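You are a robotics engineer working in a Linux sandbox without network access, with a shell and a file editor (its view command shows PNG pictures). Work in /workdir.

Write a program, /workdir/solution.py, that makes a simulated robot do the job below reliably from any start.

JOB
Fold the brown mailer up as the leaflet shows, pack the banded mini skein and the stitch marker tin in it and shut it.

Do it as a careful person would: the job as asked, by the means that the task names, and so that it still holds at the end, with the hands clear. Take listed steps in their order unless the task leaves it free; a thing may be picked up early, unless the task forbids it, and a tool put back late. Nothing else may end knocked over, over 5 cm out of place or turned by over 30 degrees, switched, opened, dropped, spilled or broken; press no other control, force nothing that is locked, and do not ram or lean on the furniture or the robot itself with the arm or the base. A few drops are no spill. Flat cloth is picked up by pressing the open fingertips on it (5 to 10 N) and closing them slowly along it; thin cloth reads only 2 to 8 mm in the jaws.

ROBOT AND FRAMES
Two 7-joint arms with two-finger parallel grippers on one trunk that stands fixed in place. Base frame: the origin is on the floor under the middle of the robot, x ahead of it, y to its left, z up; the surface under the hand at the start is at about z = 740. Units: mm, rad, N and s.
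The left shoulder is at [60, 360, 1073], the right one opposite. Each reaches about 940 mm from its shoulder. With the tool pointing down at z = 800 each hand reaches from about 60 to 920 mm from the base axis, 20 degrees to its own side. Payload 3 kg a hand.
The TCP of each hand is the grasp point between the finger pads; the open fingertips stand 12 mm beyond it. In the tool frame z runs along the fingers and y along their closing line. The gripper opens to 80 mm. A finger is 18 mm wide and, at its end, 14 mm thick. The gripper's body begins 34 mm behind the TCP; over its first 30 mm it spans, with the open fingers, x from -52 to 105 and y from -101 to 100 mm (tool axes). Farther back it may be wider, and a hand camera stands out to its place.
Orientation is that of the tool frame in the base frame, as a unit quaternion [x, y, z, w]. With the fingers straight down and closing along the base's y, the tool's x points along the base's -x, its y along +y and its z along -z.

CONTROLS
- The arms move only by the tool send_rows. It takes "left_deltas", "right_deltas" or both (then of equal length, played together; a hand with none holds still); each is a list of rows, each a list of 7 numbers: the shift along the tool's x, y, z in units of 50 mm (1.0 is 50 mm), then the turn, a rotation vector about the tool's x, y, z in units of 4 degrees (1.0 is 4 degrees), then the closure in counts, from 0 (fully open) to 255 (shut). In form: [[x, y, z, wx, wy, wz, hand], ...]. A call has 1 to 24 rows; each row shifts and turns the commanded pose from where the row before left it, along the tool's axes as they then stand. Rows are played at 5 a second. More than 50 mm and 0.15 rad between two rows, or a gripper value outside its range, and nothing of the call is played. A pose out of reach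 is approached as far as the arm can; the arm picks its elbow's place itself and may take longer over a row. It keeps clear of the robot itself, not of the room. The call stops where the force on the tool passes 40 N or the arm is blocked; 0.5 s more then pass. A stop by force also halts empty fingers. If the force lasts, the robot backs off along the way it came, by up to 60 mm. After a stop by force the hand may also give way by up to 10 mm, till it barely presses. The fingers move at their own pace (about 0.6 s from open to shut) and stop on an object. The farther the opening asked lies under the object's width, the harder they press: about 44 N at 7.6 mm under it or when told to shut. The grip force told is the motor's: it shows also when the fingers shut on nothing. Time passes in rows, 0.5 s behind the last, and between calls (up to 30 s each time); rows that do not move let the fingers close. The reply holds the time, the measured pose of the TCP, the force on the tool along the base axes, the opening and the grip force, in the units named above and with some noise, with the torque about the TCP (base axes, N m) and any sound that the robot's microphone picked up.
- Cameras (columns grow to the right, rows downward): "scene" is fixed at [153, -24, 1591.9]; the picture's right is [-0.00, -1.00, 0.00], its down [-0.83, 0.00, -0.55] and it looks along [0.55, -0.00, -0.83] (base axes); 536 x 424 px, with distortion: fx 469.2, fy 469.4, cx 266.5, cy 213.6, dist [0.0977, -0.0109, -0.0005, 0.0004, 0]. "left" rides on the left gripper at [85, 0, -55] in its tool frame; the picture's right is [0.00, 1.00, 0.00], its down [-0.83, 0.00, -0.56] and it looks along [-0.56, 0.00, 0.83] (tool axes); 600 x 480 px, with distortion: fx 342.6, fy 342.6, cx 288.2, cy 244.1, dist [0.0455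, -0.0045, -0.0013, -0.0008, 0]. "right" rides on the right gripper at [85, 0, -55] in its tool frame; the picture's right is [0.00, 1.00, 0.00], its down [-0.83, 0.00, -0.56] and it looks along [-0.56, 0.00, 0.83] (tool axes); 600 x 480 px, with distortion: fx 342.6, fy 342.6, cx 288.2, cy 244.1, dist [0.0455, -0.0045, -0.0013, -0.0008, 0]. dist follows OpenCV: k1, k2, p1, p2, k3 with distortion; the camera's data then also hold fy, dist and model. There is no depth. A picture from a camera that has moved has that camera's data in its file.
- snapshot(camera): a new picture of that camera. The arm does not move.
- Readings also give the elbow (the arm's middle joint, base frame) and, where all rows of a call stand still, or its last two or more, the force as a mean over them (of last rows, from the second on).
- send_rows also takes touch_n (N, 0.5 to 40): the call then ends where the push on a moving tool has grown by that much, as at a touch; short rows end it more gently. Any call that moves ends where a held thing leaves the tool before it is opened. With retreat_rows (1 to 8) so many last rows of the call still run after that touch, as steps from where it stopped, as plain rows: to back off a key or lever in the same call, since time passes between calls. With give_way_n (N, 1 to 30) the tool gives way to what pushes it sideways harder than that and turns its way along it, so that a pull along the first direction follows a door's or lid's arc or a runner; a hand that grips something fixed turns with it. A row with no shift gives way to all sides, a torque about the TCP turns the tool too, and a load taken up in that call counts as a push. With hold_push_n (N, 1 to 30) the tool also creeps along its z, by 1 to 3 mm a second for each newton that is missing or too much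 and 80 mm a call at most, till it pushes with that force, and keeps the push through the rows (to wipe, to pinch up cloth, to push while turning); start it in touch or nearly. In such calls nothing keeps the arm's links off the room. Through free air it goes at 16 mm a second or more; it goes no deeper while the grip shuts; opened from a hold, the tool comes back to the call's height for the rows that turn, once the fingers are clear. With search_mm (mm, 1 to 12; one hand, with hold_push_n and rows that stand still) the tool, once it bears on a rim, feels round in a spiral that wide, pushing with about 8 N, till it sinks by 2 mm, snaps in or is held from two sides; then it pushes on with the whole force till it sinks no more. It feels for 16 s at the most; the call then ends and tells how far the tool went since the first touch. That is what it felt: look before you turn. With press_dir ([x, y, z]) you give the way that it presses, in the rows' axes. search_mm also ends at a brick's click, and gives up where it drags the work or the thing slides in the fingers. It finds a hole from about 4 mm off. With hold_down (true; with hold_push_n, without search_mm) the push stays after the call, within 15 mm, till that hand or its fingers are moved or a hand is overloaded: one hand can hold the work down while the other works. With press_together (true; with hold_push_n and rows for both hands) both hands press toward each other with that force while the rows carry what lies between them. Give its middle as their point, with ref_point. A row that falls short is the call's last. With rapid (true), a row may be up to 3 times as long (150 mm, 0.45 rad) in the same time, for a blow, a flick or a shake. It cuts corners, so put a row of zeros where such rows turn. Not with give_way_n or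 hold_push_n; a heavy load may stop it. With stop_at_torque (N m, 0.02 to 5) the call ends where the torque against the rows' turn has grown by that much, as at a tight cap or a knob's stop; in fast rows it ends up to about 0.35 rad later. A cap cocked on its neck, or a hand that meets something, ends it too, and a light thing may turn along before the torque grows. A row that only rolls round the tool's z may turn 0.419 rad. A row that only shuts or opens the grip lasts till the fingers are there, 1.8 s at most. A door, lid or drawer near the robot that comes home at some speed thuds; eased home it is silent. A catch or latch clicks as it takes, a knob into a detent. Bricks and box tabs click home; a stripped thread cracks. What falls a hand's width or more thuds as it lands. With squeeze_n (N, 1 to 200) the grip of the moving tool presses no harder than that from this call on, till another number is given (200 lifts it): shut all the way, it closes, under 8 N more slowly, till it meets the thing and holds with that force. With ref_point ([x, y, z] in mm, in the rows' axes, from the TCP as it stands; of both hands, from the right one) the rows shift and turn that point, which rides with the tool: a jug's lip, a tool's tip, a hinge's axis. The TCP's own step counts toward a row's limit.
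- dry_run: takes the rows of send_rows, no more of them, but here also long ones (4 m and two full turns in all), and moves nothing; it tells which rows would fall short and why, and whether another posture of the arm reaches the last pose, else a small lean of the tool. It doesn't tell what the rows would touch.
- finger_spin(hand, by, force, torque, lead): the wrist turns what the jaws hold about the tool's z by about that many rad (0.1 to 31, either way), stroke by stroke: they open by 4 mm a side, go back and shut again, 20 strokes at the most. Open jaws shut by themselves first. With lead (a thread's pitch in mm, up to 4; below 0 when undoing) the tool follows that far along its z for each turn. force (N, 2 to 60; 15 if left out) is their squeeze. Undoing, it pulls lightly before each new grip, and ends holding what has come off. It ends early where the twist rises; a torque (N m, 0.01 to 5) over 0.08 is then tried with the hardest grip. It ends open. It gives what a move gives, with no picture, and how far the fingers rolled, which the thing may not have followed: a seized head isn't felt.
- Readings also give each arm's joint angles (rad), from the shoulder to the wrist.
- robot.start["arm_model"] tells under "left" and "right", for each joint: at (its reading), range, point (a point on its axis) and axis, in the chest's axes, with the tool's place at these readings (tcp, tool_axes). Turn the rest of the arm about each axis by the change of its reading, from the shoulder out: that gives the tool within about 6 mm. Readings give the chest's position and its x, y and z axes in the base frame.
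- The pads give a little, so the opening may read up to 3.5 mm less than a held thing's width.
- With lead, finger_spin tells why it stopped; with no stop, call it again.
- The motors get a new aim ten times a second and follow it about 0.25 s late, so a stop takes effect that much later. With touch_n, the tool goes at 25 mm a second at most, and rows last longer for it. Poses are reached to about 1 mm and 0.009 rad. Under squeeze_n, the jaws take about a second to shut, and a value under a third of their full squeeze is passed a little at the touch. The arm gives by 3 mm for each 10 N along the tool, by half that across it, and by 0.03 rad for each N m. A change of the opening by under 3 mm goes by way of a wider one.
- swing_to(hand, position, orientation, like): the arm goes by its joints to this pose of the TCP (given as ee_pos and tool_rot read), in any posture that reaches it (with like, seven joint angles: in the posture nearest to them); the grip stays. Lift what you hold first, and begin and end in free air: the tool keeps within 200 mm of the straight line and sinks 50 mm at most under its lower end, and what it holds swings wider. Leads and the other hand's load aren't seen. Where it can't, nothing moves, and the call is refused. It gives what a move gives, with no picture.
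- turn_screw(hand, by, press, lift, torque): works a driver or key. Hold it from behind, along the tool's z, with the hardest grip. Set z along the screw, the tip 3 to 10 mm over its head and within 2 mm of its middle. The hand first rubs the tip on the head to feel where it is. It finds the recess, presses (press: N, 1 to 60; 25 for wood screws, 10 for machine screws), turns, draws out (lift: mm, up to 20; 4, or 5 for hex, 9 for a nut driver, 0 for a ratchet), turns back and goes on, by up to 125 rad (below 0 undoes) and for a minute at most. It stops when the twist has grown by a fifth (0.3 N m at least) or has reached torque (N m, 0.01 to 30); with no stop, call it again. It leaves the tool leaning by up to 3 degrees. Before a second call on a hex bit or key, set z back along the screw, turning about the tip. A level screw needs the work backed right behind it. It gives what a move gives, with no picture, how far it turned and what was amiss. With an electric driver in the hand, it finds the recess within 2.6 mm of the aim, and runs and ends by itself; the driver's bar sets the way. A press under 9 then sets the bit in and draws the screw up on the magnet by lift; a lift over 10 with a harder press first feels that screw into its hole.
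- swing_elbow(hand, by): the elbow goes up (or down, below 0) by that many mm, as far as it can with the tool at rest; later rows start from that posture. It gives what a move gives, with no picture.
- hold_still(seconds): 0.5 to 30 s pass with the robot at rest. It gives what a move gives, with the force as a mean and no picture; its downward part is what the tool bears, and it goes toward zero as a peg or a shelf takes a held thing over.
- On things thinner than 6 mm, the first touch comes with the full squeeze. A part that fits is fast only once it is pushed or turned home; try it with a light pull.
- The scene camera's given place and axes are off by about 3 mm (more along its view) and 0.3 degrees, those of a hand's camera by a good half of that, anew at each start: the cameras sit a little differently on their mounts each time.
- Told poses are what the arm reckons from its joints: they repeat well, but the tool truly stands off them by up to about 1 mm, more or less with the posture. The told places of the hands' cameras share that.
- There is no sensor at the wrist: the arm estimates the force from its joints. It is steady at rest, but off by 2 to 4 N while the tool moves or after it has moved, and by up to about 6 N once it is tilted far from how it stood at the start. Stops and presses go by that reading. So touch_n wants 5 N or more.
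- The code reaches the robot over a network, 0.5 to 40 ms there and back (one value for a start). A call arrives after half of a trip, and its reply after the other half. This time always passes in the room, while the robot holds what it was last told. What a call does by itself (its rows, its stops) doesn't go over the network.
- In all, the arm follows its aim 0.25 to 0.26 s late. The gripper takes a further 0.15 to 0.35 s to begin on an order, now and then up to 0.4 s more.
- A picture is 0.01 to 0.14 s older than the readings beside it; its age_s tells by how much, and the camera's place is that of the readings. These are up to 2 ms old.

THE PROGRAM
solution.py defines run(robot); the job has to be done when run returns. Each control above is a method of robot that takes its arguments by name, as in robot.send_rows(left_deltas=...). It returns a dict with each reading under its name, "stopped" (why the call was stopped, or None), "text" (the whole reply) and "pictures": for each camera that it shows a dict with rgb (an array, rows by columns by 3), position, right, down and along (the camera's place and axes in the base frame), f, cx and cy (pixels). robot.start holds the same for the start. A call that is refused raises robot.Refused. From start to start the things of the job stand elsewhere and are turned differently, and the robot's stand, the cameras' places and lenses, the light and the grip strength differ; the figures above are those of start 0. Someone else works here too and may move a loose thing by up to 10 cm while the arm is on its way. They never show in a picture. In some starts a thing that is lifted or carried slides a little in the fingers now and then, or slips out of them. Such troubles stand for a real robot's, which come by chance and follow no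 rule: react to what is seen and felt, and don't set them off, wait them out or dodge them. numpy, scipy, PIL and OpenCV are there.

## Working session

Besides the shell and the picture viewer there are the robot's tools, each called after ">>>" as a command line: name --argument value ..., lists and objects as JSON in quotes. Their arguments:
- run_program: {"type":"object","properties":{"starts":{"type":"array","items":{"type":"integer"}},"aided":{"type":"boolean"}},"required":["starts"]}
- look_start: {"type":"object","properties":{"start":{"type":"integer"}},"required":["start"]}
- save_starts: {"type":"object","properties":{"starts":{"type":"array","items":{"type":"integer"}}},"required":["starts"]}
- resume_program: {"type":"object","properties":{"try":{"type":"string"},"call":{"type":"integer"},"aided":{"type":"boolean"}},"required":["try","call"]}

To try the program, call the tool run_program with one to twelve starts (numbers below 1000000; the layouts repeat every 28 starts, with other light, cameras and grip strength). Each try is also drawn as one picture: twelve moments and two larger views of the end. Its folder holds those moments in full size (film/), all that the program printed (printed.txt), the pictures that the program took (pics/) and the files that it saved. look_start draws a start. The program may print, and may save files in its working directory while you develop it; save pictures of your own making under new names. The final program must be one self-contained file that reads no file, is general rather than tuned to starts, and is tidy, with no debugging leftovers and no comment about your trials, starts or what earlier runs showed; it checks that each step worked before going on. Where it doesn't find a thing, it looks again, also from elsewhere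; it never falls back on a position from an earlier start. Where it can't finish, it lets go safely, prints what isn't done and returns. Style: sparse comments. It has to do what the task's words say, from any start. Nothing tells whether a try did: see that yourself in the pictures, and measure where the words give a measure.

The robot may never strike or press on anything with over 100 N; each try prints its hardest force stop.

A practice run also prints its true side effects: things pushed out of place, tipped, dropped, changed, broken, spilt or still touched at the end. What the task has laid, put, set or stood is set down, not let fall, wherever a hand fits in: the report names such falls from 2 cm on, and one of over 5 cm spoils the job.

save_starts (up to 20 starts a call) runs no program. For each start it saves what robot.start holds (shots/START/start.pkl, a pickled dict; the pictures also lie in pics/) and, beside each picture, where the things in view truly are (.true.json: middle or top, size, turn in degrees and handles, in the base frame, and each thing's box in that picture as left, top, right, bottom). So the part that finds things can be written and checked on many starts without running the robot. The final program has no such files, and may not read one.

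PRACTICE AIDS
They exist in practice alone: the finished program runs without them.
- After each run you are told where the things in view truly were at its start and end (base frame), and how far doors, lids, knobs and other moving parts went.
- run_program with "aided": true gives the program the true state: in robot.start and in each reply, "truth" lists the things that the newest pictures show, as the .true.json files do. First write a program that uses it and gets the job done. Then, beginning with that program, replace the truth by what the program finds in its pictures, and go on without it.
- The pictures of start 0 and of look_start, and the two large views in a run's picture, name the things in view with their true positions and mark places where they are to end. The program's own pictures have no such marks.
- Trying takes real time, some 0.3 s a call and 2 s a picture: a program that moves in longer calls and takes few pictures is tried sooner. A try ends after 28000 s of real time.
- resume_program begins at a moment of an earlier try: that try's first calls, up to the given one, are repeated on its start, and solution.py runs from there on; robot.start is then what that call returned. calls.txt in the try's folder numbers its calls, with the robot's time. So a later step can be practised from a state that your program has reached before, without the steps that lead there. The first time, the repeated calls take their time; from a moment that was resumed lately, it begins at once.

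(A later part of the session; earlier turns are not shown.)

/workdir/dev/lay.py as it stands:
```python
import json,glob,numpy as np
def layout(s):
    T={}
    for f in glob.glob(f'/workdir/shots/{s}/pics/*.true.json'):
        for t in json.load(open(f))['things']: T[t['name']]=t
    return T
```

```bash
cd /workdir; cat dev/fold.py dev/lid.py
```

```text
FRONT, BACK, LID, TUCK = -54., 54., 121., 225.5
PIVOT = A([0, 41, 0.])
BLOCK_SIDE, CAMERA_SIDE = (-9, 0, TIP), (9, 0, TIP)


def tilted(deg):
    return rot('y', deg) @ down(270)


class Folder:
    def __init__(self, arms):
        self.a = arms

    def press(self, h, M, xy, R, force=18):
        a = self.a
        z = 3 + 9 * abs(R[2, 0])
        a.move(h, M.at([*xy, z + 12], R, 80), M.at([*xy, z + 4], R))
        if not a.move(h, M.at([*xy, z - 5], R), step=.8, touch_n=6):
            raise Trouble('no touch')
        p, R = a.aim[h]
        a.move(h, *[(p, R, None)] * 4, hold_push_n=force, hold_down=True, press_dir=list(map(float, -R[2])))
        a.sync(h)

    def let_go(self, h, by=(0, 0, 25)):
        self.a.shift(h, A(by, float))
        self.a.sync(h)

    def buckle(self, M, ends, top=50, bite=2.2):
        """Squeezes the blank between two opposite edges and raises both; ends maps a hand to (hinge, outward, length, R, face)."""
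        a, floor = self.a, {}

        def at(h, dr, angle=0, z=None):
            hinge, out, length, R, face = ends[h]
            r = length + dr
            return M.at([*(A(hinge) + A(out) * r * cos(angle)), r * sin(angle) + (floor[h] if z is None else z)], R, 0, face)
        a.play({h: [at(h, 7, 0, 60), at(h, 7, 0, 12), at(h, 7, 0, 4)] for h in HANDS})
        for h in HANDS:
            touched = a.move(h, at(h, 7, 0, -4), step=.6, touch_n=6)
            floor[h] = M.local(a.point(h, ends[h][4]))[2] + .2 if touched else .3
        a.play({h: [at(h, d) for d in (5, 3, 2)] for h in HANDS})
        a.play({h: [at(h, d) for d in np.linspace(1.3, -bite, 6)] for h in HANDS})
        arc = top * A([.03, .08, .15, .23, .31, .4, .5, .6, .7, .8, .9, 1, 1, 1])
        a.move('left', *[at('left', -bite, t) for t in arc], at('left', 6, top), at('left', 10, 25), at('left', 6, 0, 6))
        stop = -ends['left'][2] * (1 - cos(23)) - bite
        a.move('left', *[at('left', d, 0, 6) for d in np.linspace(2, stop, 9)])
        a.move('right', *[at('right', -bite, t) for t in arc])
        a.play({'left': [at('left', 0, 0, 6), at('left', 8, 0, 6)], 'right': [at('right', 6, top), at('right', 14, 30)]})

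    def start_walls(self, M):
        a = self.a
        ends = {'left': ((-26, FRONT), (0, -1), 67.5, down(270), BLOCK_SIDE),
                'right': ((-26, TUCK), (0, 1), 58.5, down(270), CAMERA_SIDE)}
        a.play({'left': [M.at([-150, -140, 120], down(230), 0)], 'right': [M.at([80, 250, 120], down(300), 0)]})
        self.buckle(M, ends)

    def on_wall(self, h, M, angle, r=None):
        """The pose in which the left hand bears on the front wall, or the right on the back wall, at that angle."""
        out, r = SIDE[h], r or np.interp(angle, [60, 160], [61, 50])
        R = down(90 * out, np.interp(angle, [12, 45, 140, 160], [27, 42, 42, 23]))
        return M.at([-26, out * (54 + r * cos(angle) + 1.5 * sin(angle)), r * sin(angle) + 1.5 - 1.5 * cos(angle)], R, 0, BLOCK_SIDE)

    def fold_front(self, M):
        a = self.a
        R = down(90, 28)
        a.play({'right': [M.at([0, 200, 110], down(0), 80), M.at([22, 16, 60], R)],
                'left': [M.at([-26, -145, 40], down(270, 20)), self.on_wall('left', M, 7, 76)]})
        self.press('right', M, (22, 16), R, 14)
        a.move('left', self.on_wall('left', M, 9, 64), self.on_wall('left', M, 15, 60), step=4)
        a.move('left', *[self.on_wall('left', M, t) for t in range(25, 136, 10)])
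        a.move('left', *[self.on_wall('left', M, t) for t in range(138, 157, 2)])
        self.let_go('right')

    def pull_back(self, M):
        a, x = self.a, -10
        G = down(0)
        a.move('right', M.at([x, 150, 60], down(90, 10), 70), M.at([x, 255, 70], G), M.at([x, 255, 6], G))
        a.move('right', *[M.at([x, TUCK + 60 * cos(t) - 35, 60 * sin(t) - 15], G) for t in (21, 27, 33, 40, 50, 60)], step=8)
        a.move('right', M.at([x, TUCK, 44], G))
        a.jaws('right', 0, squeeze_n=15)
        path = []
        for back in range(0, 91, 5):
            lid = back + min(15, 8 + back)
            path.append(M.at([x, BACK + 67 * cos(back) + 104.5 * cos(lid), 45 + 67 * sin(back) + 104.5 * sin(lid)], G))
        a.move('right', *path[:8])
        a.move('right', *path[8:])
        a.wait(2)
        a.move('right', *path[:10:-1])
        a.jaws('right', 50)
        a.shift('right', UP * 40)

    def fold_back(self, M):
        a, x = self.a, -26

        def both(*pairs, **opts):
            a.play({h: [self.on_wall(h, M, t[i]) for t in pairs] for i, h in enumerate(HANDS)}, **opts)
        a.move('right', M.at([x, 230, 250], down(45), 0), M.at([x, 285, 190], down(90)), M.at([x, 285, 30], down(90)), M.at([x, 195, 25], down(90, 15)), M.at([x, 150, 25], down(90, 30)))
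        a.move('right', *[self.on_wall('right', M, t) for t in (40, 50, 60, 70, 80, 90)], step=15)
        both((156, 95), (145, 105), (135, 115), (125, 125), *[(118, t) for t in range(134, 161, 2)])
        a.wait(6)
        both((115, 145), (112, 125), (105, 110), (95, 95), (80, 80), (65, 60), (55, 45))
        a.play({'left': [M.at([x, -115, 60], down(270, 30)), M.at([-80, -130, 110], down(240, 10))],
                'right': [M.at([x, 170, 35], down(90, 35)), M.at([200, 180, 70], down(60))]})

    def start_sides(self, M):
        a = self.a
        a.play({h: [M.of(h).at([250, -20, 100], down(0), 0)] for h in HANDS})
        self.buckle(M, {h: ((SIDE[h] * 167.1, 0), (SIDE[h], 0), 64.5, down(90 - 90 * SIDE[h]), BLOCK_SIDE) for h in HANDS})

    def hold_front(self, h, M, goal, x=30):
        """Grips the front wall and draws the mailer by it to the goal."""
        a, M = self.a, M.of(h)
        R = down(0, 22)
        a.move(h, M.at([x + 30, -110, 110], R, 36), M.at([x + 20, -62, 90], R), M.at([x, -60, 44], R), M.at([x, -54, 38], R))
        a.jaws(h, 0, squeeze_n=200)
        a.move(h, goal.of(h).at([x, -54, 38], R), step=12)

    def drop_front(self, h, M):
        a, M = self.a, M.of(h)
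        a.jaws(h, 30)
        a.move(h, M.at([50, -58, 100], down(0, 22)), M.at([200, -90, 120], down(0)))

    def fold_ears(self, h, M):
        a, M = self.a, M.of(h)
        R = down(180, -55)
        way = [M.at([240, -80, 130], down(0), 56), M.at([240, -80, 130], down(270)), M.at([220, -20, 100], down(180, -20)), M.at([160, 20, 45], R)]
        a.move(h, *way, M.at([155, 46, 22], R))
        a.move(h, *[M.at([x, y, 18], R) for x, y in ((124, 46), (124, 14), (120, -6), (114, -20))], step=12)
        a.move(h, M.at([124, 0, 18], R), M.at([155, 0, 22], R), M.at([158, -100, 22], R, 0))
        a.move(h, *[M.at([x, -y, 18], R) for x, y in ((124, 100), (124, 55), (120, 35), (114, 22))], step=12)
        a.move(h, M.at([150, -20, 22], R))
        a.move(h, M.at([150, 0, 22], R, 80))
        a.move(h, M.at([118, 0, 18], R), step=12)
        a.jaws(h, 30)
        a.move(h, M.at([72, 0, 18], R), step=8)
        a.jaws(h, 58)
        a.wait(5)
        a.jaws(h, 30)
        a.move(h, M.at([140, 0, 22], R), step=20)
        a.move(h, *way[::-1])

    def raise_side(self, h, M):
        a, M = self.a, M.of(h)
        G, outer = tilted(15), (0, -25, TIP)
        a.move(h, M.at([250, -20, 90], down(0), 50), M.at([245, -6, 70], G, 50, outer), M.at([245, -6, 5], G, 50, outer))
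        a.move(h, *[M.at([167 + 63 * cos(t), -6, 63 * sin(t) - 13], G, 50, outer) for t in (17, 24, 32, 40, 50, 60)], step=8)
        a.move(h, M.at([167 + 46 * cos(75), -6, 2 + 46 * sin(75)], G))
        a.jaws(h, 0, squeeze_n=15)
        path = []
        for wall in range(0, 91, 6):
            flap = np.interp(wall, [0, 90], [75, 88])
            top = (wall + flap) / 2
            path.append(M.at([93.3 + 67 * cos(wall) + 6.8 * cos(top) + 46 * cos(flap), -6,
                              2 + 67 * sin(wall) + 6.8 * sin(top) + 46 * sin(flap)], tilted(90 - flap)))
        a.move(h, *path[:8])
        a.move(h, *path[8:])
        a.wait(2)
        a.move(h, *path[:9:-1])
        a.jaws(h, 50, squeeze_n=200)
        a.shift(h, UP * 35)

    def roll_side(self, h, M, prop):
        a, M = self.a, M.of(h)

        def inner(x, z, tilt, gap):
            return M.at([x, -6, z], tilted(tilt), gap, (0, gap / 2, TIP))

        def outer(x, z, tilt, gap):
            return M.at([x, -6, z], tilted(tilt), gap, (0, -gap / 2, TIP))
        a.move(h, inner(185, 145, 20, 50), inner(185, 95, 20, 50))
        a.move(h, inner(140, 100, 20, 50), inner(108, 91, 20, 50), step=12)
        a.move(h, inner(92, 86, 20, 50), step=6)
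        a.move(h, inner(76, 78, 20, 50), step=6)
        a.move(h, outer(96, 56, 20, 50), step=8)
        o, N, R = OTHER[h], M.of(OTHER[h]), down(0, 55)
        a.jaws(o, 30)
        a.leave(o, N.at([70, -58, 100], down(0, 22)), N.at([175, -30, 125], R, 80))
        if prop:
            a.move(o, N.at([175, 110, 125], R), N.at([120, 110, 118], R))
            a.move(o, N.at([120, 23, 118], R), step=4)
        a.move(h, outer(96, 45, 10, 46), outer(96, 32, 0, 42), step=8)
        a.move(h, outer(96, 30, 0, 28), step=3)
        a.clicks = 0
        a.move(h, M.at([90, -6, 29], tilted(0), 0), step=3, squeeze_n=200)
        for squeeze in (3, 2, 4, 1, 3):
            a.jaws(h, 0, squeeze_n=200)
            a.jaws(h, 0, squeeze_n=squeeze)
            a.move(h, *[(*a.aim[h], None)] * 22, hold_push_n=30)
            a.shift(h, UP * 10, step=3)
            a.sync(h)
            if a.clicks:
                break
        else:
            raise Trouble('the tabs did not click')
        a.jaws(h, 30, squeeze_n=200)
        a.leave(h, M.at([90, -6, 110], tilted(0)))
        a.move(h, M.at([200, -60, 120], down(315)))
        if prop:
            a.move(o, N.at([125, 50, 120], R), N.at([190, 50, 125], R), N.at([250, -20, 100], down(0)))

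HINGE = A([0, 54, 68.5])


class Closer:
    def __init__(self, arms):
        self.a = arms

    def on_lid(self, h, M, lid, p, R, gap=None, ref=(0, 0, TIP)):
        """p and R are given as if the lid stood upright on its hinge."""
        return M.of(h).at(HINGE + rot('x', lid) @ A(p, float), rot('x', lid) @ R, gap, ref)

    def on_tuck(self, h, M, lid, tuck, off=0, gap=None):
        p = A([56 + off, 0, 104.5]) + rot('x', tuck) @ [0, 0, 30]
        return self.on_lid(h, M, lid, p, rot('x', tuck) @ down(180, -65), gap)

    def way_to_tuck(self, h, M):
        M = M.of(h)
        return [M.at([240, 0, 170], down(0), 44), M.at([230, 0, 200], down(270)), M.at([210, 50, 200], down(180, -20))]

    def take_tuck(self, h, M, lid, tuck):
        self.a.move(h, *self.way_to_tuck(h, M), *[self.on_tuck(h, M, lid, tuck, d) for d in (110, 0)])
        self.a.jaws(h, 0, squeeze_n=200)

    def drop_tuck(self, h, M, lid, tuck):
        self.a.jaws(h, 30)
        self.a.leave(h, self.on_tuck(h, M, lid, tuck, 110))
        self.a.move(h, *self.way_to_tuck(h, M)[::-1])

    def fold_wing(self, h, M, lid):
        a, R = self.a, down(0, 75)

        def push(wing, r=50):
            p = A([82.2, 0, 66]) + rot('z', -wing) @ [r - 14 * (wing > 90), 1.5, 0]
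            return self.on_lid(h, M, lid, p, R, 40, (-9, 20 + 14 * (wing <= 90), TIP))

        def pinch(x, gap):
            return self.on_lid(h, M, lid, [x, 1.5, 66], R, gap, (-9, -gap / 2, TIP))
        a.move(h, push(-10, 100), push(-20))
        a.move(h, *[push(w) for w in range(-10, 111, 6)])
        a.move(h, pinch(56, 40), step=4)
        a.move(h, *[pinch(x, g) for x, g in zip(np.linspace(54, 48, 7), np.linspace(36.6, 16.5, 7)) for _ in 'ab'])
        a.wait(5)
        a.move(h, *[pinch(x, g) for x, g in zip(np.linspace(48, 54, 5), np.linspace(20, 40, 5)) for _ in 'ab'])
        a.move(h, pinch(95, 40), step=8)
        a.leave(h, pinch(190, 40))

    def crease(self, M, lid, tuck):
        a = self.a

        def wing(off, gap):
            return self.on_lid('right', M, lid, [117 + off, 0, 58], down(0, 75), gap)
        a.move('right', wing(80, 60), wing(0, 60))
        a.jaws('right', 0, squeeze_n=200)
        self.take_tuck('left', M, lid, tuck)
        a.move('left', *[self.on_tuck('left', M, lid, t) for t in np.linspace(tuck, 102, 16)])
        a.wait(5)
        a.move('left', *[self.on_tuck('left', M, lid, t) for t in np.linspace(96, 56, 6)])
        a.jaws('right', 40)
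        a.leave('right', wing(60, 40))
        self.fold_wing('right', M, lid)
        self.drop_tuck('left', M, lid, 56)

    def lower(self, M, lid):
        a = self.a
        self.take_tuck('right', M, lid, 56)
        self.fold_wing('left', M, lid)
        a.move('right', *[self.on_tuck('right', M, t, 56) for t in np.linspace(lid, 55, 20)])
        a.wait(5)
        a.move('right', *[self.on_tuck('right', M, t, 56) for t in np.linspace(50, 34, 5)])
        self.drop_tuck('right', M, 34, 56)

    def tuck_in(self, M):
        a = self.a

        def push(lid, tuck, off=0):
            return M.at(HINGE + rot('x', lid) @ ([-15, 0, 104.5] + rot('x', tuck) @ [0, 1.5 + off, 34]), down(270, 25), 0, BLOCK_SIDE)

        def cap(lid, off=0):
            rear, along = A([25, 56.5 + off, 58 + off]), rot('x', lid) @ UP
            d = HINGE + rot('x', lid) @ [25, 1.5, 0] - [25, 56.5, 58]
            d += along * (np.sqrt(76 ** 2 - d @ d + (d @ along) ** 2) - d @ along)
            return M.at(rear, rot('x', -np.degrees(np.arctan2(d[2], -d[1]))) @ down(0), 76, (0, -38, TIP))

        def both(*stops):
            a.play({'left': [push(*s) for s in stops], 'right': [cap(s[0] - max(0, 100 - s[1]) / 6) for s in stops]})
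        a.play({'right': [M.at([170, 130, 150], down(0), 76), cap(28, 40), cap(28)],
                'left': [M.at([-170, -50, 190], down(225, 15), 0), M.at([-70, -55, 200], down(270, 25)), push(31, 55, 20)]})
        both((31, 55, 8), (32, 55), (36, 57), (40, 60), (44, 64), *[(48, t) for t in range(70, 115, 4)])
        both(*[(t, 114) for t in range(50, 62, 2)], (63, 112), (65, 110), (67, 108))
        a.move('left', push(67, 100, 6), push(60, 90, 30), M.at([-150, -100, 150], down(240, 10)))
        a.move('right', *[cap(t) for t in np.arange(68, 92.1, 1.2)])
        a.wait(10)
        a.move('right', cap(85), cap(70, 10), cap(70, 60))
```

```bash
cd /workdir; cat dev/view.py dev/model.py dev/scene.py dev/plan.py dev/pack.py
```

```text
class View:
    """One picture, freed of lens distortion and colour cast."""

    def __init__(self, shot, readings, white, card=.14, zoom=1):
        self.eye = A(shot['position'], float)
        lens = A([[shot['f'], 0, shot['cx']], [0, shot.get('fy', shot['f']), shot['cy']], [0, 0, 1]])
        K, raw = np.diag([zoom, zoom, 1.]) @ lens, cv2.GaussianBlur(np.float32(shot['rgb']), (0, 0), .6 / zoom)
        self.P = K @ A([shot['right'], shot['down'], shot['along']], float)
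        maps = cv2.initUndistortRectifyMap(lens, A(shot.get('dist', [0] * 5), float), None, K, [int(n * zoom) for n in raw.shape[1::-1]], cv2.CV_32FC1)
        rgb = cv2.remap(raw, *maps, cv2.INTER_LINEAR, borderMode=cv2.BORDER_REPLICATE)
        self.rgb = np.minimum(rgb * np.float32(max(white) / white), 255)
        clear = cv2.remap(np.ones(raw.shape[:2], np.uint8), *maps, cv2.INTER_NEAREST)
        for part in robot_parts(readings):
            part = part[(part - self.eye) @ self.P[2] > 8]
            if len(part) > 2:
                cv2.fillConvexPoly(clear, cv2.convexHull(self.pixel(part).astype(np.int32)), 0)
        self.clear = cv2.erode(clear, np.ones((5, 5), np.uint8), borderValue=0).astype(np.float32)
        self.tan = tan(self.rgb) * np.float32(.14 / card)
        self.card = (np.clip((self.tan - .095) / .03, -1, 1) * self.clear)[::2, ::2]

    def pixel(self, points):
        q = (points - self.eye) @ self.P.T
        return q[..., :2] / np.maximum(q[..., 2:], 5)

    def sample(self, image, points):
        return sample(image, self.pixel(points))


def sample(image, uv):
    uv = np.clip(uv, -9, 9999).astype(np.float32)
    return cv2.remap(image, uv[..., 0], uv[..., 1], cv2.INTER_LINEAR)


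def corners(*spans):
    return A(list(itertools.product(*spans)), float)


def robot_parts(readings):
    """Corner points of convex lumps that cover the fingers, hands and forearms."""
    for h in HANDS:
        p, R = A(readings[h + '_ee_pos']), Rot.from_quat(readings[h + '_tool_rot']).as_matrix()
        w = readings[h + '_width'] / 2
        finger = np.vstack([corners((-10, 10), (w - 1, w + 16), (14,)), corners((-12, 12), (w - 1, w + 28), (-36,))])
        for part in (finger, finger * [1, -1, 1], corners((-22, 22), (-104, 104), (-33, -120)), corners((-54, 0), (-18, 18), (-42, -85)),
                     corners((-50, 50), (-50, 50), (-110, -270))):
            yield p + part @ R.T
        yield np.vstack([end + corners(*[(-55, 55)] * 3) for end in (A(readings[h + '_elbow']), p - 210 * R[:, 2])])


def tan(rgb):
    """Near 0.2 on the card, near 0 on the table."""
    r, g, b = np.moveaxis(rgb, -1, 0)
    return np.minimum(g - b, 2.5 * (r - g)) / (g + b + 8)


def purple(rgb):
    r, g, b = np.moveaxis(rgb, -1, 0)
    return (np.minimum(r, b) - g) / (np.minimum(r, b) + g + 8)


def teal(rgb):
    r, g, b = np.moveaxis(rgb, -1, 0)
    return (np.minimum(g, b) - r) / (np.minimum(g, b) + r + 8)


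def colour_cast(pictures):
    """The commonest tint of the bright, nearly grey pixels."""
    rgb = np.concatenate([cv2.blur(np.asarray(p, np.float32), (5, 5))[::4, ::4].reshape(-1, 3) for p in pictures]) + 1
    rgb = rgb[(rgb.min(1) > .7 * rgb.max(1)) & (rgb.min(1) > 60)]
    rgb = rgb[rgb.max(1) <= max(250, np.percentile(rgb.max(1), 30))]
    tint = rgb[rgb.min(1) >= np.median(rgb.min(1))]
    return np.median(tint / tint[:, 1:2], 0)


def grid(centre, half, step, z):
    """Points of a level square; rows run along x and columns along y."""
    d = np.arange(-half, half + step / 2, step)
    return np.stack(np.broadcast_arrays(centre[0] + d[:, None], centre[1] + d, float(z)), -1)


def mosaic(views, points):
    """The colour at each point, from the nearest camera that sees it, and whether any does."""
    near = A([(v.sample(v.clear, points) > .99) / np.linalg.norm(points - v.eye, axis=-1) for v in views])
    rgb = A([v.sample(v.rgb, points) for v in views])
    return np.take_along_axis(rgb, near.argmax(0)[None, ..., None], 0)[0], near.max(0) > 0

def blank_panels():
    """name: (parent, a point of the crease, outward direction, outline), all on the flat blank."""
    def whole(half):
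        return half + [(-x, y) for x, y in half[::-1]]
    panels = {
        'base': (None, (0, 0), (0, 1), whole([(93.3, -54), (93.3, 54)])),
        'front': ('base', (0, -54), (0, -1), whole([(90, -54), (90, -121.5), (11, -121.5), (7, -114)])),
        'back': ('base', (0, 54), (0, 1), whole([(90, 54), (90, 121)])),
        'lid': ('back', (0, 121), (0, 1), whole([(82.2, 121), (82.2, 225.5)])),
        'tuck': ('lid', (0, 225.5), (0, 1), whole([(77, 225.5), (77, 265), (71, 278), (58, 284)]))}
    ear = [(90, 57), (139, 57), (139, 103.5), (114, 118), (90, 119.5)]
    for h, s in SIDE.items():
        for name, parent, x, outline in (
                ('front ear', 'front', 90, [(x, -y) for x, y in ear]), ('back ear', 'back', 90, ear),
                ('outer', 'base', 93.3, [(93.3, -56), (160.3, -56), (160.3, 56), (93.3, 56)]),
                ('top', h + ' outer', 160.3, [(160.3, -56), (167.1, -56), (167.1, 56), (160.3, 56)]),
                ('inner', h + ' top', 167.1, [(167.1, -51.5), (232.5, -48.6), (232.5, 48.6), (167.1, 51.5)]),
                ('wing', 'lid', 82.2, [(82.2, 125), (100, 131), (120, 146), (139, 169), (139, 198), (82.2, 218)])):
            panels[h + ' ' + name] = (parent, (s * x, 0), (s, 0), [(s * x, y) for x, y in outline])
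    return panels


def rim_points(outline):
    """Points along a panel's outline, each with a second one a millimetre further along."""
    outline = np.c_[outline, np.full(len(outline), 1.5)]
    pairs = []
    for a, b in zip(outline, np.roll(outline, -1, 0)):
        n = int(np.linalg.norm(b - a) / 5) + 1
        pairs += [(p, p + unit(b - a), p + 1.5 * UP) for p in a + np.outer((np.arange(n) + .5) / n, b - a)]
    return outline, A(pairs)


PANELS = blank_panels()
RIMS = {name: rim_points(panel[3]) for name, panel in PANELS.items()}


class Mailer:
    """Where the mailer lies and how far each crease is folded, fitted to its outline in pictures."""

    def __init__(self, **state):
        self.state = {**dict.fromkeys(PANELS, 0.), **state}

    def __getitem__(self, key):
        return self.state[key]

    def but(self, changes):
        return Mailer(**{**self.state, **changes})

    def place(self):
        return Place([self['x'], self['y'], self['z']], self['yaw'])

    def frames(self):
        out = {None: (rot('z', self['yaw']), self.place().o)}
        for name, (parent, crease, (ox, oy), _) in PANELS.items():
            (R, t), crease = out[parent], A([*crease, 1.5])
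            turn = cv2.Rodrigues(np.radians(self[name]) * A([oy, -ox, 0.]))[0]
            out[name] = R @ turn, t + R @ (crease - turn @ crease)
        return [out[name] for name in PANELS]

    def rims(self):
        return np.concatenate([pairs @ R.T + t for (R, t), (_, pairs) in zip(self.frames(), RIMS.values())])

    def mask(self, pixel, shape):
        image = np.zeros(shape[:2], np.uint8)
        for (R, t), (outline, _) in zip(self.frames(), RIMS.values()):
            for face in (-1.5, 0, 1.5):
                cv2.fillPoly(image, [np.round(16 * pixel((outline + face * UP) @ R.T + t)).astype(np.int32)], 1, shift=4)
        return image

    def overlap(self, views):
        """Grows with the card that the model covers in the pictures, and falls with all else that it covers."""
        return sum(float((self.mask(lambda p: v.pixel(p) / 2, v.card.shape) * v.card).sum()) for v in views)

    def edges(self, view, reach):
        """The model's outline points in a view, their normals, and where along these the card ends."""
        uv, ahead, face = np.moveaxis(view.pixel(self.rims()), 1, 0)
        normal = (ahead - uv)[:, ::-1] * [1, -1]
        normal /= np.linalg.norm(normal, axis=1, keepdims=True) + 1e-9
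        index, normal = np.tile(np.arange(len(uv)), 2), np.vstack([normal, -normal])
        edge = uv[index] + normal * np.abs(((face - uv)[index] * normal).sum(1, keepdims=True))

        def profile(image, steps):
            return sample(image, edge[:, None] + normal[:, None] * A(steps)[:, None])
        inside = profile(self.mask(view.pixel, view.clear.shape).astype(np.float32), [-2, 2, 4, 7])
        keep = (inside[:, 0] > .5) & (inside[:, 1:].max(1) < .3) & (profile(view.clear, [-4, 0, 4]).min(1) > .99)
        index, normal, edge = index[keep], normal[keep], edge[keep]
        if not len(index):
            return index, normal, np.zeros(0)
        steps = np.arange(-reach - 3, reach + 3.1, .5)
        level = np.minimum(profile(view.tan, steps), .17)
        drop = (level[:, :-12] + level[:, 2:-10] - level[:, 10:-2] - level[:, 12:]) / 2
        drop *= (profile(view.clear, steps[6:-6]) > .99) * (level[:, :-12] > .09)
        best = (np.minimum(drop, .09) + .3 * drop - .04 * np.abs(steps[6:-6]) / reach).argmax(1)
        rows = np.arange(len(best))[:, None]
        level = level[rows, best[:, None] + np.arange(13)]
        share = np.clip((level - level[:, -1:]) / np.maximum(level[:, :1] - level[:, -1:], 1e-3), 0, 1)
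        offset = steps[best] + (share.sum(1) - .5) / 2
        return index, normal, np.where(drop[rows[:, 0], best] > .045, offset, np.nan)

    def fit(self, views, doubt, reaches=(16, 10, 6, 4, 3)):
        """doubt tells for each free quantity how far off it may be; the result has the share of its outline that was found."""
        names, spread = list(doubt), A(list(doubt.values()), float)
        guess = value = A([self[k] for k in names], float)
        for reach in reaches:
            now = self.but(dict(zip(names, value)))
            rims = A([m.rims()[:, 0] for m in [now] + [now.but({k: now[k] + .2}) for k in names]])
            slopes, misses = [], []
            for v in views:
                index, normal, offset = now.edges(v, reach)
                uv = v.pixel(rims[:, index])
                slopes.append(((uv[1:] - uv[0]) * normal).sum(2).T / .2)
                misses.append(offset)
            J, miss = np.vstack(slopes), np.nan_to_num(np.concatenate(misses), nan=1e3)
            weight = .1 / (1 + (2 * miss / reach) ** 2) ** 2
            value = value + np.linalg.solve(J.T * weight @ J + np.diag(spread ** -2), J.T * weight @ miss + (guess - value) / spread ** 2)
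        found = self.but(dict(zip(names, value)))
        found.share = np.sum(np.abs(miss) < 3) / max(len(miss), 60)
        found.rms = np.sqrt(np.mean(miss[np.abs(miss) < 3] ** 2))
        return found

def match(score, points, shape, yaws, ring):
    """The best place for a shape in a map, and its worth: the mean score within it less that round it."""
    step = points[1, 0, 0] - points[0, 0, 0]
    around = (cv2.distanceTransform(np.uint8(shape == 0), cv2.DIST_L2, 3) * step <= ring) & (shape == 0)
    stencil, n, best = np.float32(shape / shape.sum() - around / around.sum()), len(shape), (-9, None)
    for yaw in yaws:
        turned = cv2.warpAffine(stencil, cv2.getRotationMatrix2D((n // 2, n // 2), float(yaw), 1), (n, n))
        _, worth, _, (j, i) = cv2.minMaxLoc(cv2.filter2D(np.float32(score), -1, turned, borderType=cv2.BORDER_CONSTANT))
        if worth > best[0]:
            best = worth, Place(points[i, j], yaw)
    return best


def ramp(value, low, high):
    return np.clip((value - low) / (high - low), 0, 1)


def find_thing(name, views, centre=(650, 0), half=700, floor=TABLE):
    step = 3 if half > 200 else 1
    points = grid(centre, half, step, floor + 17)
    rgb, seen = mosaic(views, points)
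    x, y, _ = np.abs(np.moveaxis(grid((0, 0), 75, step, 0), -1, 0))
    if name == 'tin':
        worth, place = match(ramp(teal(rgb), .03, .12) * seen, points, (np.hypot(x, y) < 22.5) * 1., [0], 10)
    else:
        worth, place = match(ramp(purple(rgb), .05, .15) * seen, points, ((x > 17) & (x < 54) & (y < 16)) * 1., range(0, 180, 2 * step), 17)
    place.worth = worth
    return place if worth > .45 else None


def find_blank(views):
    points = grid((650, 0), 700, 7, TABLE + 3)
    rgb, seen = mosaic(views, points)
    shape = Mailer(x=0, y=0, z=0, yaw=0).mask(lambda p: p[:, 1::-1] / 7 + 48, (97, 97))
    worth, M = match(ramp(tan(rgb), .06, .13) * seen, points, shape * 1., range(0, 360, 3), 28)
    blank = Mailer(x=M.o[0], y=M.o[1], z=TABLE, yaw=wrap(M.yaw)).fit(views, dict(x=15, y=15, yaw=4))
    blank.worth = worth
    return blank if blank.share > .6 else None


class Table:
    """What a look from above tells of the table's edges and of the things to be left alone."""

    def __init__(self, views, blank, things):
        self.points = grid((650, 0), 800, 4, TABLE)
        xy = self.points[..., :2]
        rgb, seen = mosaic(views, self.points)
        colour = np.ptp(rgb, axis=-1) / (rgb.max(-1) + 8) * seen
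        bare = seen & (colour < .13) & (rgb.min(-1) > 55)
        own = self.spread(blank.mask(self.pixel, seen.shape)) < 10
        for name, T in things.items():
            x, y, _ = np.abs(np.moveaxis(T.local(self.points), -1, 0))
            own |= np.hypot(np.maximum(x - 40 * (name == 'skein'), 0), y) < 45
        self.edges = self.find_edges(bare, seen & ~bare & ~own & (purple(rgb) < .02), blank.place().world(PIVOT)[:2])
        other = np.uint8(((colour > .2) | (tan(rgb) > .05)) & seen & ~own & (self.margin(xy) > 12))
        other = cv2.morphologyEx(other, cv2.MORPH_OPEN, np.ones((4, 4), np.uint8))
        count, groups = cv2.connectedComponents(np.uint8(self.spread(other & (tan(rgb) > .05)) < 70))
        for k in range(1, count):
            drawings = np.argwhere((groups == k) & (other > 0) & (tan(rgb) > .05))[:, ::-1]
            if len(drawings) > 150:
                hull = cv2.convexHull(np.int32(drawings))
                cv2.fillConvexPoly(other, hull, 1)
                cv2.polylines(other, [hull], True, 1, 12)
        self.distance = np.float32(self.spread(other) - self.spread(1 - other))
        self.bare = np.float32(self.spread(cv2.medianBlur(np.uint8(~bare & ~own), 5)))
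        self.rgb = rgb * seen[..., None]

    @staticmethod
    def spread(mask):
        return 4 * np.minimum(cv2.distanceTransform(np.uint8(mask == 0), cv2.DIST_L2, 5), 999)

    def pixel(self, points):
        return (points[..., :2] - self.points[0, 0, :2])[..., ::-1] / 4

    def find_edges(self, bare, brown, inside):
        """The longest straight border between table top and floor, and those at right angles to it."""
        _, patch, stats, _ = cv2.connectedComponentsWithStats(cv2.morphologyEx(np.uint8(brown), cv2.MORPH_OPEN, np.ones((5, 5), np.uint8)))
        floor = (patch > 0) & (stats[patch, cv2.CC_STAT_TOP] < self.pixel(inside)[1])
        slope = np.stack(np.gradient(cv2.GaussianBlur(np.float32(floor) - bare, (0, 0), 2)), -1)
        border = bare & (self.spread(floor) < 7) & (np.linalg.norm(slope, axis=-1) > .2)
        at, outward = self.points[border][:, :2] - inside, slope[border] / np.linalg.norm(slope[border], axis=1, keepdims=True)

        def line(angle):
            normal = A([cos(angle), sin(angle)])
            votes = np.convolve(np.histogram((at @ normal)[outward @ normal > .95], np.arange(60, 600, 2))[0], np.ones(3), 'same')
            return votes.max(), angle, normal, inside @ normal + 63 + 2 * votes.argmax()
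        main = max(map(line, np.arange(0, 360, .5)), key=lambda l: l[0])
        return [l[2:] for l in map(line, main[1] + A([0, 90, 270])) if l[0] > 15]

    def margin(self, points):
        """How far points lie within the table's edges."""
        return np.min([offset - points[..., :2] @ normal for normal, offset in self.edges + [(A([-1, 0]), -180)]], 0)

    def room(self, points):
        """How far points are from the other things, which are low or lean away."""
        return sample(self.distance, self.pixel(points).reshape(len(points), -1, 2)).reshape(points.shape[:-1]) + .7 * (points[..., 2] - TABLE)

NOTCHES = {'front': [(1, 0, 139), (0, -1, 56)], 'back': [(1, 0, 139), (0, 1, 56)], 'tuck': [(1, 0, 77), (.336, .942, 233.2)]}
OUTLINE = np.unique(np.vstack([outline for outline, _ in RIMS.values()]), axis=0)
WALL_ROOM = [corners((-60, 10), (-280, 0), (25,)), corners((-45, 10), (0, 312), (0,)), corners((-128, 76), (0, 315), (46,)), corners((-45, 10), (0, 400), (110,))]
SIDE_ROOM = [corners((-275, 275), (-125, 95), (8,)), corners((-345, 345), (-30, 20), (28,))]


def over(value, limit):
    return np.maximum(A(value) - limit, 0)


def notch(h, M, which, clear, z):
    """The shut fingers in a notch of the flat blank, that far from both of its edges."""
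    side, edges = which[0], NOTCHES[which[1]]
    R = down(-90 * SIDE[h] - M.yaw)
    normals = A([[side * nx, ny] for nx, ny, _ in edges])
    reach = A([d for *_, d in edges]) + np.abs(normals @ R[:2, :2]) @ [9, 14] + clear
    return M.at([*np.linalg.solve(normals, reach), z], R, 0)


def best_stroke(way):
    """The two opposite notches by which the hands take the blank furthest along its way, and how far."""
    choices = []
    for side, far, order in itertools.product((-1, 1), ('back', 'tuck'), (1, -1)):
        pair, spare = dict(zip(HANDS[::order], [(side, 'front'), (-side, far)])), []
        for W in way:
            poses = [notch(h, W, pair[h], 8, 0) for h in HANDS]
            spare.append(min(poses[0][0][1] - poses[1][0][1] - 170, *[225 - abs(stretch(h, p) - 475) for h, p in zip(HANDS, poses)]))
        n = next((i for i, v in enumerate(spare) if v < 0), len(way))
        choices.append((n, min(spare[:n + 1]), pair))
    return max(choices, key=lambda c: c[:2])[::2]


def hand_points(pose, gap):
    fingers = corners((-9, 9), (-gap / 2 - 14, -gap / 2, gap / 2, gap / 2 + 14), (TIP,))
    return pose[0] + np.vstack([fingers, corners((-20, 20), np.linspace(-102, 102, 7), (-34, -118)), [(-52, 0, -44), (98, 0, -48), (114, 0, -68)],
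                                corners((-45, 45), (-45, 45), (-120, -200))]) @ pose[1].T


class Plan:
    """Where the walls are folded, where the box is finished, and the way on which the blank is slid there."""

    def __init__(self, table, start, sides=(1, -1)):
        self.table, self.start = table, start
        self.work = min((Place([x, side * y, TABLE], -90 - 8 * side, side)
                         for side in sides for x in range(480, 531, 10) for y in range(-250, -49, 20)), key=self.work_cost)
        if self.work.side > 0:
            self.flat = min((Place([x, y, TABLE], yaw) for x in range(350, 561, 10) for y in range(-290, -29, 20)
                             for yaw in range(-115, -74, 5) if yaw >= -105 or y < -150), key=self.flat_cost)
            self.way = self.best_way()
            self.free = self.free_map()

    def work_cost(self, M):
        t, (x, y, _) = self.table, M.o
        return (abs(x - 500) + .3 * abs(M.side * y + 150) + .15 * np.linalg.norm(M.o - self.start.o) + 25 * (M.side < 0)
                + 5 * over(25, t.margin(M.world(RIMS['base'][0]))).max() + .3 * over(10, t.margin(M.world(corners((-245, 245), (0,), (0,))))).sum()
                + 5 * over(15, t.room(M.world(np.vstack(SIDE_ROOM)))).max())

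    def flat_cost(self, M):
        t, (x, y, _) = self.table, M.o
        far = stretch('right', M.at([-26, 300, 0], down(0)))
        room = t.room(M.world(np.vstack(WALL_ROOM + [OUTLINE]))).min()
        return (.15 * np.linalg.norm(M.o - self.work.o) + .05 * np.linalg.norm(M.o - self.start.o) + .5 * abs(M.yaw + 98)
                + .3 * over(far, 660) + 5 * over(far, 695) + .2 * over(y, -80) + .3 * over(40, room) + 3 * over(15, room)
                + 3 * over(15, t.margin(M.world(RIMS['base'][0]))).max() + .2 * over(10, t.margin(M.world([(-26, -135, 0), (-26, 298, 0)]))).sum())

    def way_by(self, spot):
        """Straight to the spot, round on it, and straight on."""
        turn = wrap(self.flat.yaw - self.start.yaw)
        stops = A([(*p[:2], self.start.yaw + turn * t) for p, t in ((self.start.world(PIVOT), 0), (spot, 0), (spot, 1), (self.flat.world(PIVOT), 1))])
        way = [s for a, b in zip(stops, stops[1:]) for s in np.linspace(a, b, int(np.linalg.norm((b - a) * [1, 1, 3]) / 17) + 2)[1:]]
        return [self.start] + [Place([x, y, TABLE] - rot('z', yaw) @ PIVOT, yaw) for x, y, yaw in way]

    def best_way(self):
        t, ends = self.table, A([M.world(PIVOT) for M in (self.start, self.flat)])
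        spots = grid(ends.mean(0), 200, 20, TABLE).reshape(-1, 3)
        shapes = A([(OUTLINE - PIVOT) @ rot('z', self.start.yaw + turn).T for turn in np.linspace(0, wrap(self.flat.yaw - self.start.yaw), 30)])
        swept = [spots[:, None] + shapes.reshape(-1, 3)] + [(end + (spots - end) * k)[:, None] + shape
                                                           for end, shape in zip(ends, shapes[[0, -1]]) for k in (.25, .5, .75)]
        cost = (np.linalg.norm(spots[:, None] - ends, axis=2).sum(1) + .2 * np.linalg.norm(spots[:, :2] - [520, 0], axis=1)
                + 5 * over(130, t.margin(spots)) + sum(w * over(25, t.room(s).min(1)) for w, s in zip([8] + [2] * 6, swept)))
        return self.way_by(spots[cost.argmin()])

    def free_map(self):
        """How far each point of the table is from where the blank and the hands will pass."""
        t = self.table
        used = np.zeros(t.distance.shape, np.uint8)
        for W in self.way:
            used |= Mailer(x=W.o[0], y=W.o[1], z=TABLE, yaw=W.yaw).mask(t.pixel, used.shape)
            for finger in t.pixel(W.world(np.vstack([corners((-163, 163), (-80, 80), (0,)), corners((-101, 101), (237,), (0,))]))):
                cv2.circle(used, tuple(map(int, finger)), 5, 1, -1)
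        for lump in ([self.flat.world(r) for r in WALL_ROOM[:2]] + [self.work.world(r) for r in SIDE_ROOM]
                     + [np.vstack([M.world(corners((-235, 235), (-70, 70), (0,))) for M in (self.flat, self.work)])]):
            cv2.fillConvexPoly(used, cv2.convexHull(np.int32(t.pixel(lump))), 1)
        return np.float32(t.spread(used))

WIDTH = {'skein': 35, 'tin': 48}
BODY = {'skein': corners((-38, 0, 38), (0,), (-17,)), 'tin': A([(0, 0, -17.)])}


def grips(name, packing):
    """Ways to hold a thing, as fingertips and rotation in its own frame, each with a cost."""
    if name == 'tin':
        return [(0, A([0, 0, -8. if packing else -12]), down(heading)) for heading in range(0, 360, 15)]
    holds = [(37, 15, 0)] if packing else [(0, 0, 0)] + list(itertools.product((40,), (0, 15, 25, 35), range(-20, 21, 5)))
    out = []
    for (off, lean, roll), end, camera in itertools.product(holds, (0, 180), (0, 180)):
        if lean < 25 or not camera:
            tips = [-off, 0, -14 + 9 * sin(lean) + 33 * abs(sin(roll))]
            R = rot('x', roll) @ rot('y', -lean) @ down(camera)
            out.append((.1 * off + .1 * lean + abs(roll), rot('z', end) @ tips, rot('z', end) @ R))
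    return out


class Chooser:
    """Chooses how to take the skein or the tin, and where to put it by."""

    def __init__(self, plan, things):
        self.plan, self.table, self.things = plan, plan.table, things

    def awkward(self, name, h, pose, box=None):
        points, reach = hand_points(pose, WIDTH[name] + 20), stretch(h, pose)
        cost = (.02 * abs(reach - 480) + .3 * over(reach, 690) + 10 * over(reach, 712) + over(270, reach) + .02 * abs(twist(h, pose)) + 3 * over(abs(twist(h, pose)), 140)
                + 2 * over(8, self.table.room(points)).max() + .1 * over(SIDE[h] * pose[0][1], 0))
        for other, T in self.things.items():
            if other != name:
                cost += 3 * over(WIDTH[other] / 2 + 10, np.linalg.norm(points[:8, None, :2] - T.world(BODY[other])[:, :2], axis=2)).max()
        if box:
            local = box.local(points)
            for middle, half in (((0, 0, 0), (110, 70, 85)), ((0, 80, 150), (155, 45, 95))):
                cost += 3 * over((A(half) - np.abs(local - middle)).min(1), 0).max()
        return cost

    def picks(self, name, T, box=None):
        return sorted(((cost + self.awkward(name, h, T.at(*grip), box), h, grip) for h in HANDS for cost, *grip in grips(name, box)), key=lambda c: c[0])

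    def clearance(self, name, places):
        """How well the thing would lie out of the way, and on the table, at these places."""
        t, points = self.table, A([T.world(BODY[name]) for T in places])
        gaps = [sample(self.plan.free, t.pixel(points)), t.room(points) + 10, t.margin(points) - 10, sample(t.bare, t.pixel(points)) + 10]
        gaps += [np.linalg.norm(points - p, axis=2) - 45 for other, T in self.things.items() if other != name for p in T.world(BODY[other])]
        return A(gaps).min(2) - WIDTH[name] / 2

    def may_stay(self, name):
        T = self.things[name]
        return self.clearance(name, [T])[0, 0] > 10 and self.picks(name, T, self.plan.work)[0][0] < 30

    def parking(self, name):
        T, (_, h, grip) = self.things[name], self.picks(name, self.things[name])[0]
        spots = grid((550, 50), 560, 16, T.o[2]).reshape(-1, 3)
        spots = spots[(self.table.margin(spots) > 30) & (np.abs(np.linalg.norm((spots - SHOULDER[h])[:, :2], axis=1) - 540) < 280)]
        places = [Place(p, yaw) for p in spots for yaw in T.yaw + np.arange(0, 360, 45 if name == 'skein' else 90)]
        gaps = self.clearance(name, places)
        costs = 4 * over(20, gaps.min(0)) + .2 * over(50, gaps).sum(0) + [.05 * np.linalg.norm(P.o - T.o) + .03 * abs(wrap(P.yaw - T.yaw)) for P in places]
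        best = np.inf, None
        for i in np.argsort(costs):
            cost = costs[i] + (self.awkward(name, h, places[i].at(*grip)) if costs[i] < best[0] else 0)
            if cost < best[0]:
                best = min(best, (cost + over(self.picks(name, places[i], self.plan.work)[0][0], 15), places[i]), key=lambda c: c[0])
        self.cost = best[0]
        return h, grip, best[1]
```

```bash
cd /workdir; cat dev/env.py; echo; cut -c1-220 runs/057_start14/log.txt
```

```text
import sys,pickle,glob,time; sys.path.insert(0,'/workdir/dev')
import os
for f in ('base','view','model','fold','lid','scene','plan','pack'):
    if os.path.exists('/workdir/dev/%s.py'%f): exec(open('/workdir/dev/%s.py'%f).read())
np.set_printoptions(precision=1,suppress=True,linewidth=200)
from lay import layout
def survey(d):
    pics=pickle.load(open(d+'/survey.pkl','rb'))
    for i,(h,r) in enumerate(pics):
        if 'left_ee_pos' in r: continue
        for k,y in zip(HANDS,(380,-130)):
            p,R,_=Place([0,0,740],0).at([640 if i<2 else 400,y,380],down(180,-18))
            r.update({k+'_ee_pos':p,k+'_tool_rot':Rot.from_matrix(R).as_quat(),k+'_width':80,k+'_elbow':[150,-360*SIDE[k],1390]})
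    white={h:colour_cast([r['pictures'][h]['rgb'] for k,r in pics if k==h]) for h in HANDS}
    return [View(r['pictures'][h],r,white[h]) for h,r in pics]
def sheet(ims,n,path='/tmp/m.png'):
    ims=[np.clip(i,0,255).astype(np.uint8) for i in ims]; ims=[i if i.ndim==3 else np.dstack([i]*3) for i in ims]
    while len(ims)%n: ims.append(ims[0]*0)
    cv2.imwrite(path,np.vstack([np.hstack(ims[i:i+n]) for i in range(0,len(ims),n)])[:,:,::-1])
def flipviews(V):
    for v in V: v.eye=v.eye*[1,-1,1]; v.P=v.P*[1,-1,1]
def draw_plan(T,P,th,label):
    im=T.rgb.copy(); im[np.abs(T.distance)<5]=(255,0,0); im[(P.free>0)&(P.free<5)]=(255,255,0)
    for W,c in ((P.flat,(0,0,255)),):
        m=Mailer(x=W.o[0],y=W.o[1],z=TABLE,yaw=W.yaw).mask(T.pixel,im.shape); cv2.drawContours(im,cv2.findContours(m,0,1)[0],-1,c,1)
    cv2.polylines(im,[np.int32(T.pixel(P.work.world(RIMS['base'][0])))],True,(0,255,0),1)
    for n,X in th.items():
        for p in T.pixel(X.world(BODY[n])): cv2.circle(im,tuple(map(int,p)),WIDTH[n]//8,(0,255,255),2)
    im=im[::-1,::-1][80:-75,20:-45].copy()
    cv2.putText(im,label,(5,20),0,.7,(255,255,0),2); return im
def looks(d):
    f=open(glob.glob('/workdir/runs/%s'%d)[0]+'/looks.pkl','rb'); o=[]
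    while True:
        try: L=pickle.load(f)
        except EOFError: return o
        L['views']=[View(*s,L['white'][h],L['card'][h]) for h,s in L['shots']]; o.append(L)
def overlay(v,m,c=(0,255,0),im=None):
    im=v.rgb.copy() if im is None else im
    cv2.drawContours(im,cv2.findContours(m.mask(v.pixel,im.shape),cv2.RETR_LIST,1)[0],-1,c,1); return im

STEP 0 after call 0
1 2s overview l(-288 -193 379.6)w80.0 r(52 174 380.2)w80.0 |M 610 -8 741 y-137 t0|S 751 282 752 y-16 t0|T 561 -301 749 y-149 t0 
4 5s overview l(-131 -435 380.2)w80.0 r(257 -18 379.9)w80.0  
7 10s stand_by l(-167 -443 290.1)w80.0  
9 14s take r(231 177 60.4)w80.0  
11 15s take r(236 179 35.3)w62.0  
12 18s take r(237 179 5.4)w62.0  
13 20s take r(237 178 5.0)w46.5 |T 559 -300 749 y-148 t0 
14 21s take r(237 178 5.0)w46.5  
15 22s take r(237 178 19.9)w46.5 |T 559 -300 764 y-148 t0 
16 28s put_by r(-57 -238 42.8)w46.5 |T 489 205 787 y-148 t0 
17 28s put_by r(-71 -256 35.4)w46.5 |T 487 228 780 y-148 t0 
18 31s put_by r(-70 -256 5.9)w46.5 |T 487 227 750 y-148 t0 
19 32s put_by r(-70 -256 5.9)w68.5  
20 34s put_by r(-70 -256 65.6)w68.5  
21 40s stand_by l(-167 -443 290.3)w80.0 r(419 185 290.6)w68.5  
22 41s stand_by l(-167 -443 290.3)w80.0 r(419 185 290.6)w68.5  
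25 47s bring l(-164 -82 40.7)w0.0 r(164 77 40.6)w0.0  
cage 0.868421052631579 [-1.2  1.   0. ] 0.5467859487405917
28 48s cage l(-163 -83 8.8)w0.0 r(163 80 8.4)w0.0  
29 50s cage l(-163 -83 1.7)w0.0 r(163 80 1.6)w0.0  
30 51s cage l(-155 -75 1.7)w0.0 r(155 72 1.7)w0.0  
31 56s cage l(-9 -83 1.9)w0.0 r(264 118 1.1)w0.0 |M 591 -57 742 y-126 t0 
32 57s cage l(-15 -93 60.0)w0.0 r(270 126 60.8)w0.0  
33 60s look l(-43 -86 271.0)w79.7 r(325 -15 270.3)w79.7  
STEP 1 after call 37
38 64s start_walls l(-150 -140 120.5)w0.0 r(81 250 119.3)w0.0  
39 66s buckle l(-25 -137 11.9)w0.0 r(-25 299 22.1)w0.0  right hand out of reach, approached as far as the arm can: row 7 (row 7: the arm is stretched; short by 9.0 mm and 0.0 rad)
TROUBLE out of reach: row 7 (row 7: the arm is stretched; short by 9.0 mm and 0.0 rad)
TROUBLE out of reach: row 7 (row 7: the arm is stretched; short by 9.0 mm and 0.0 rad)
```

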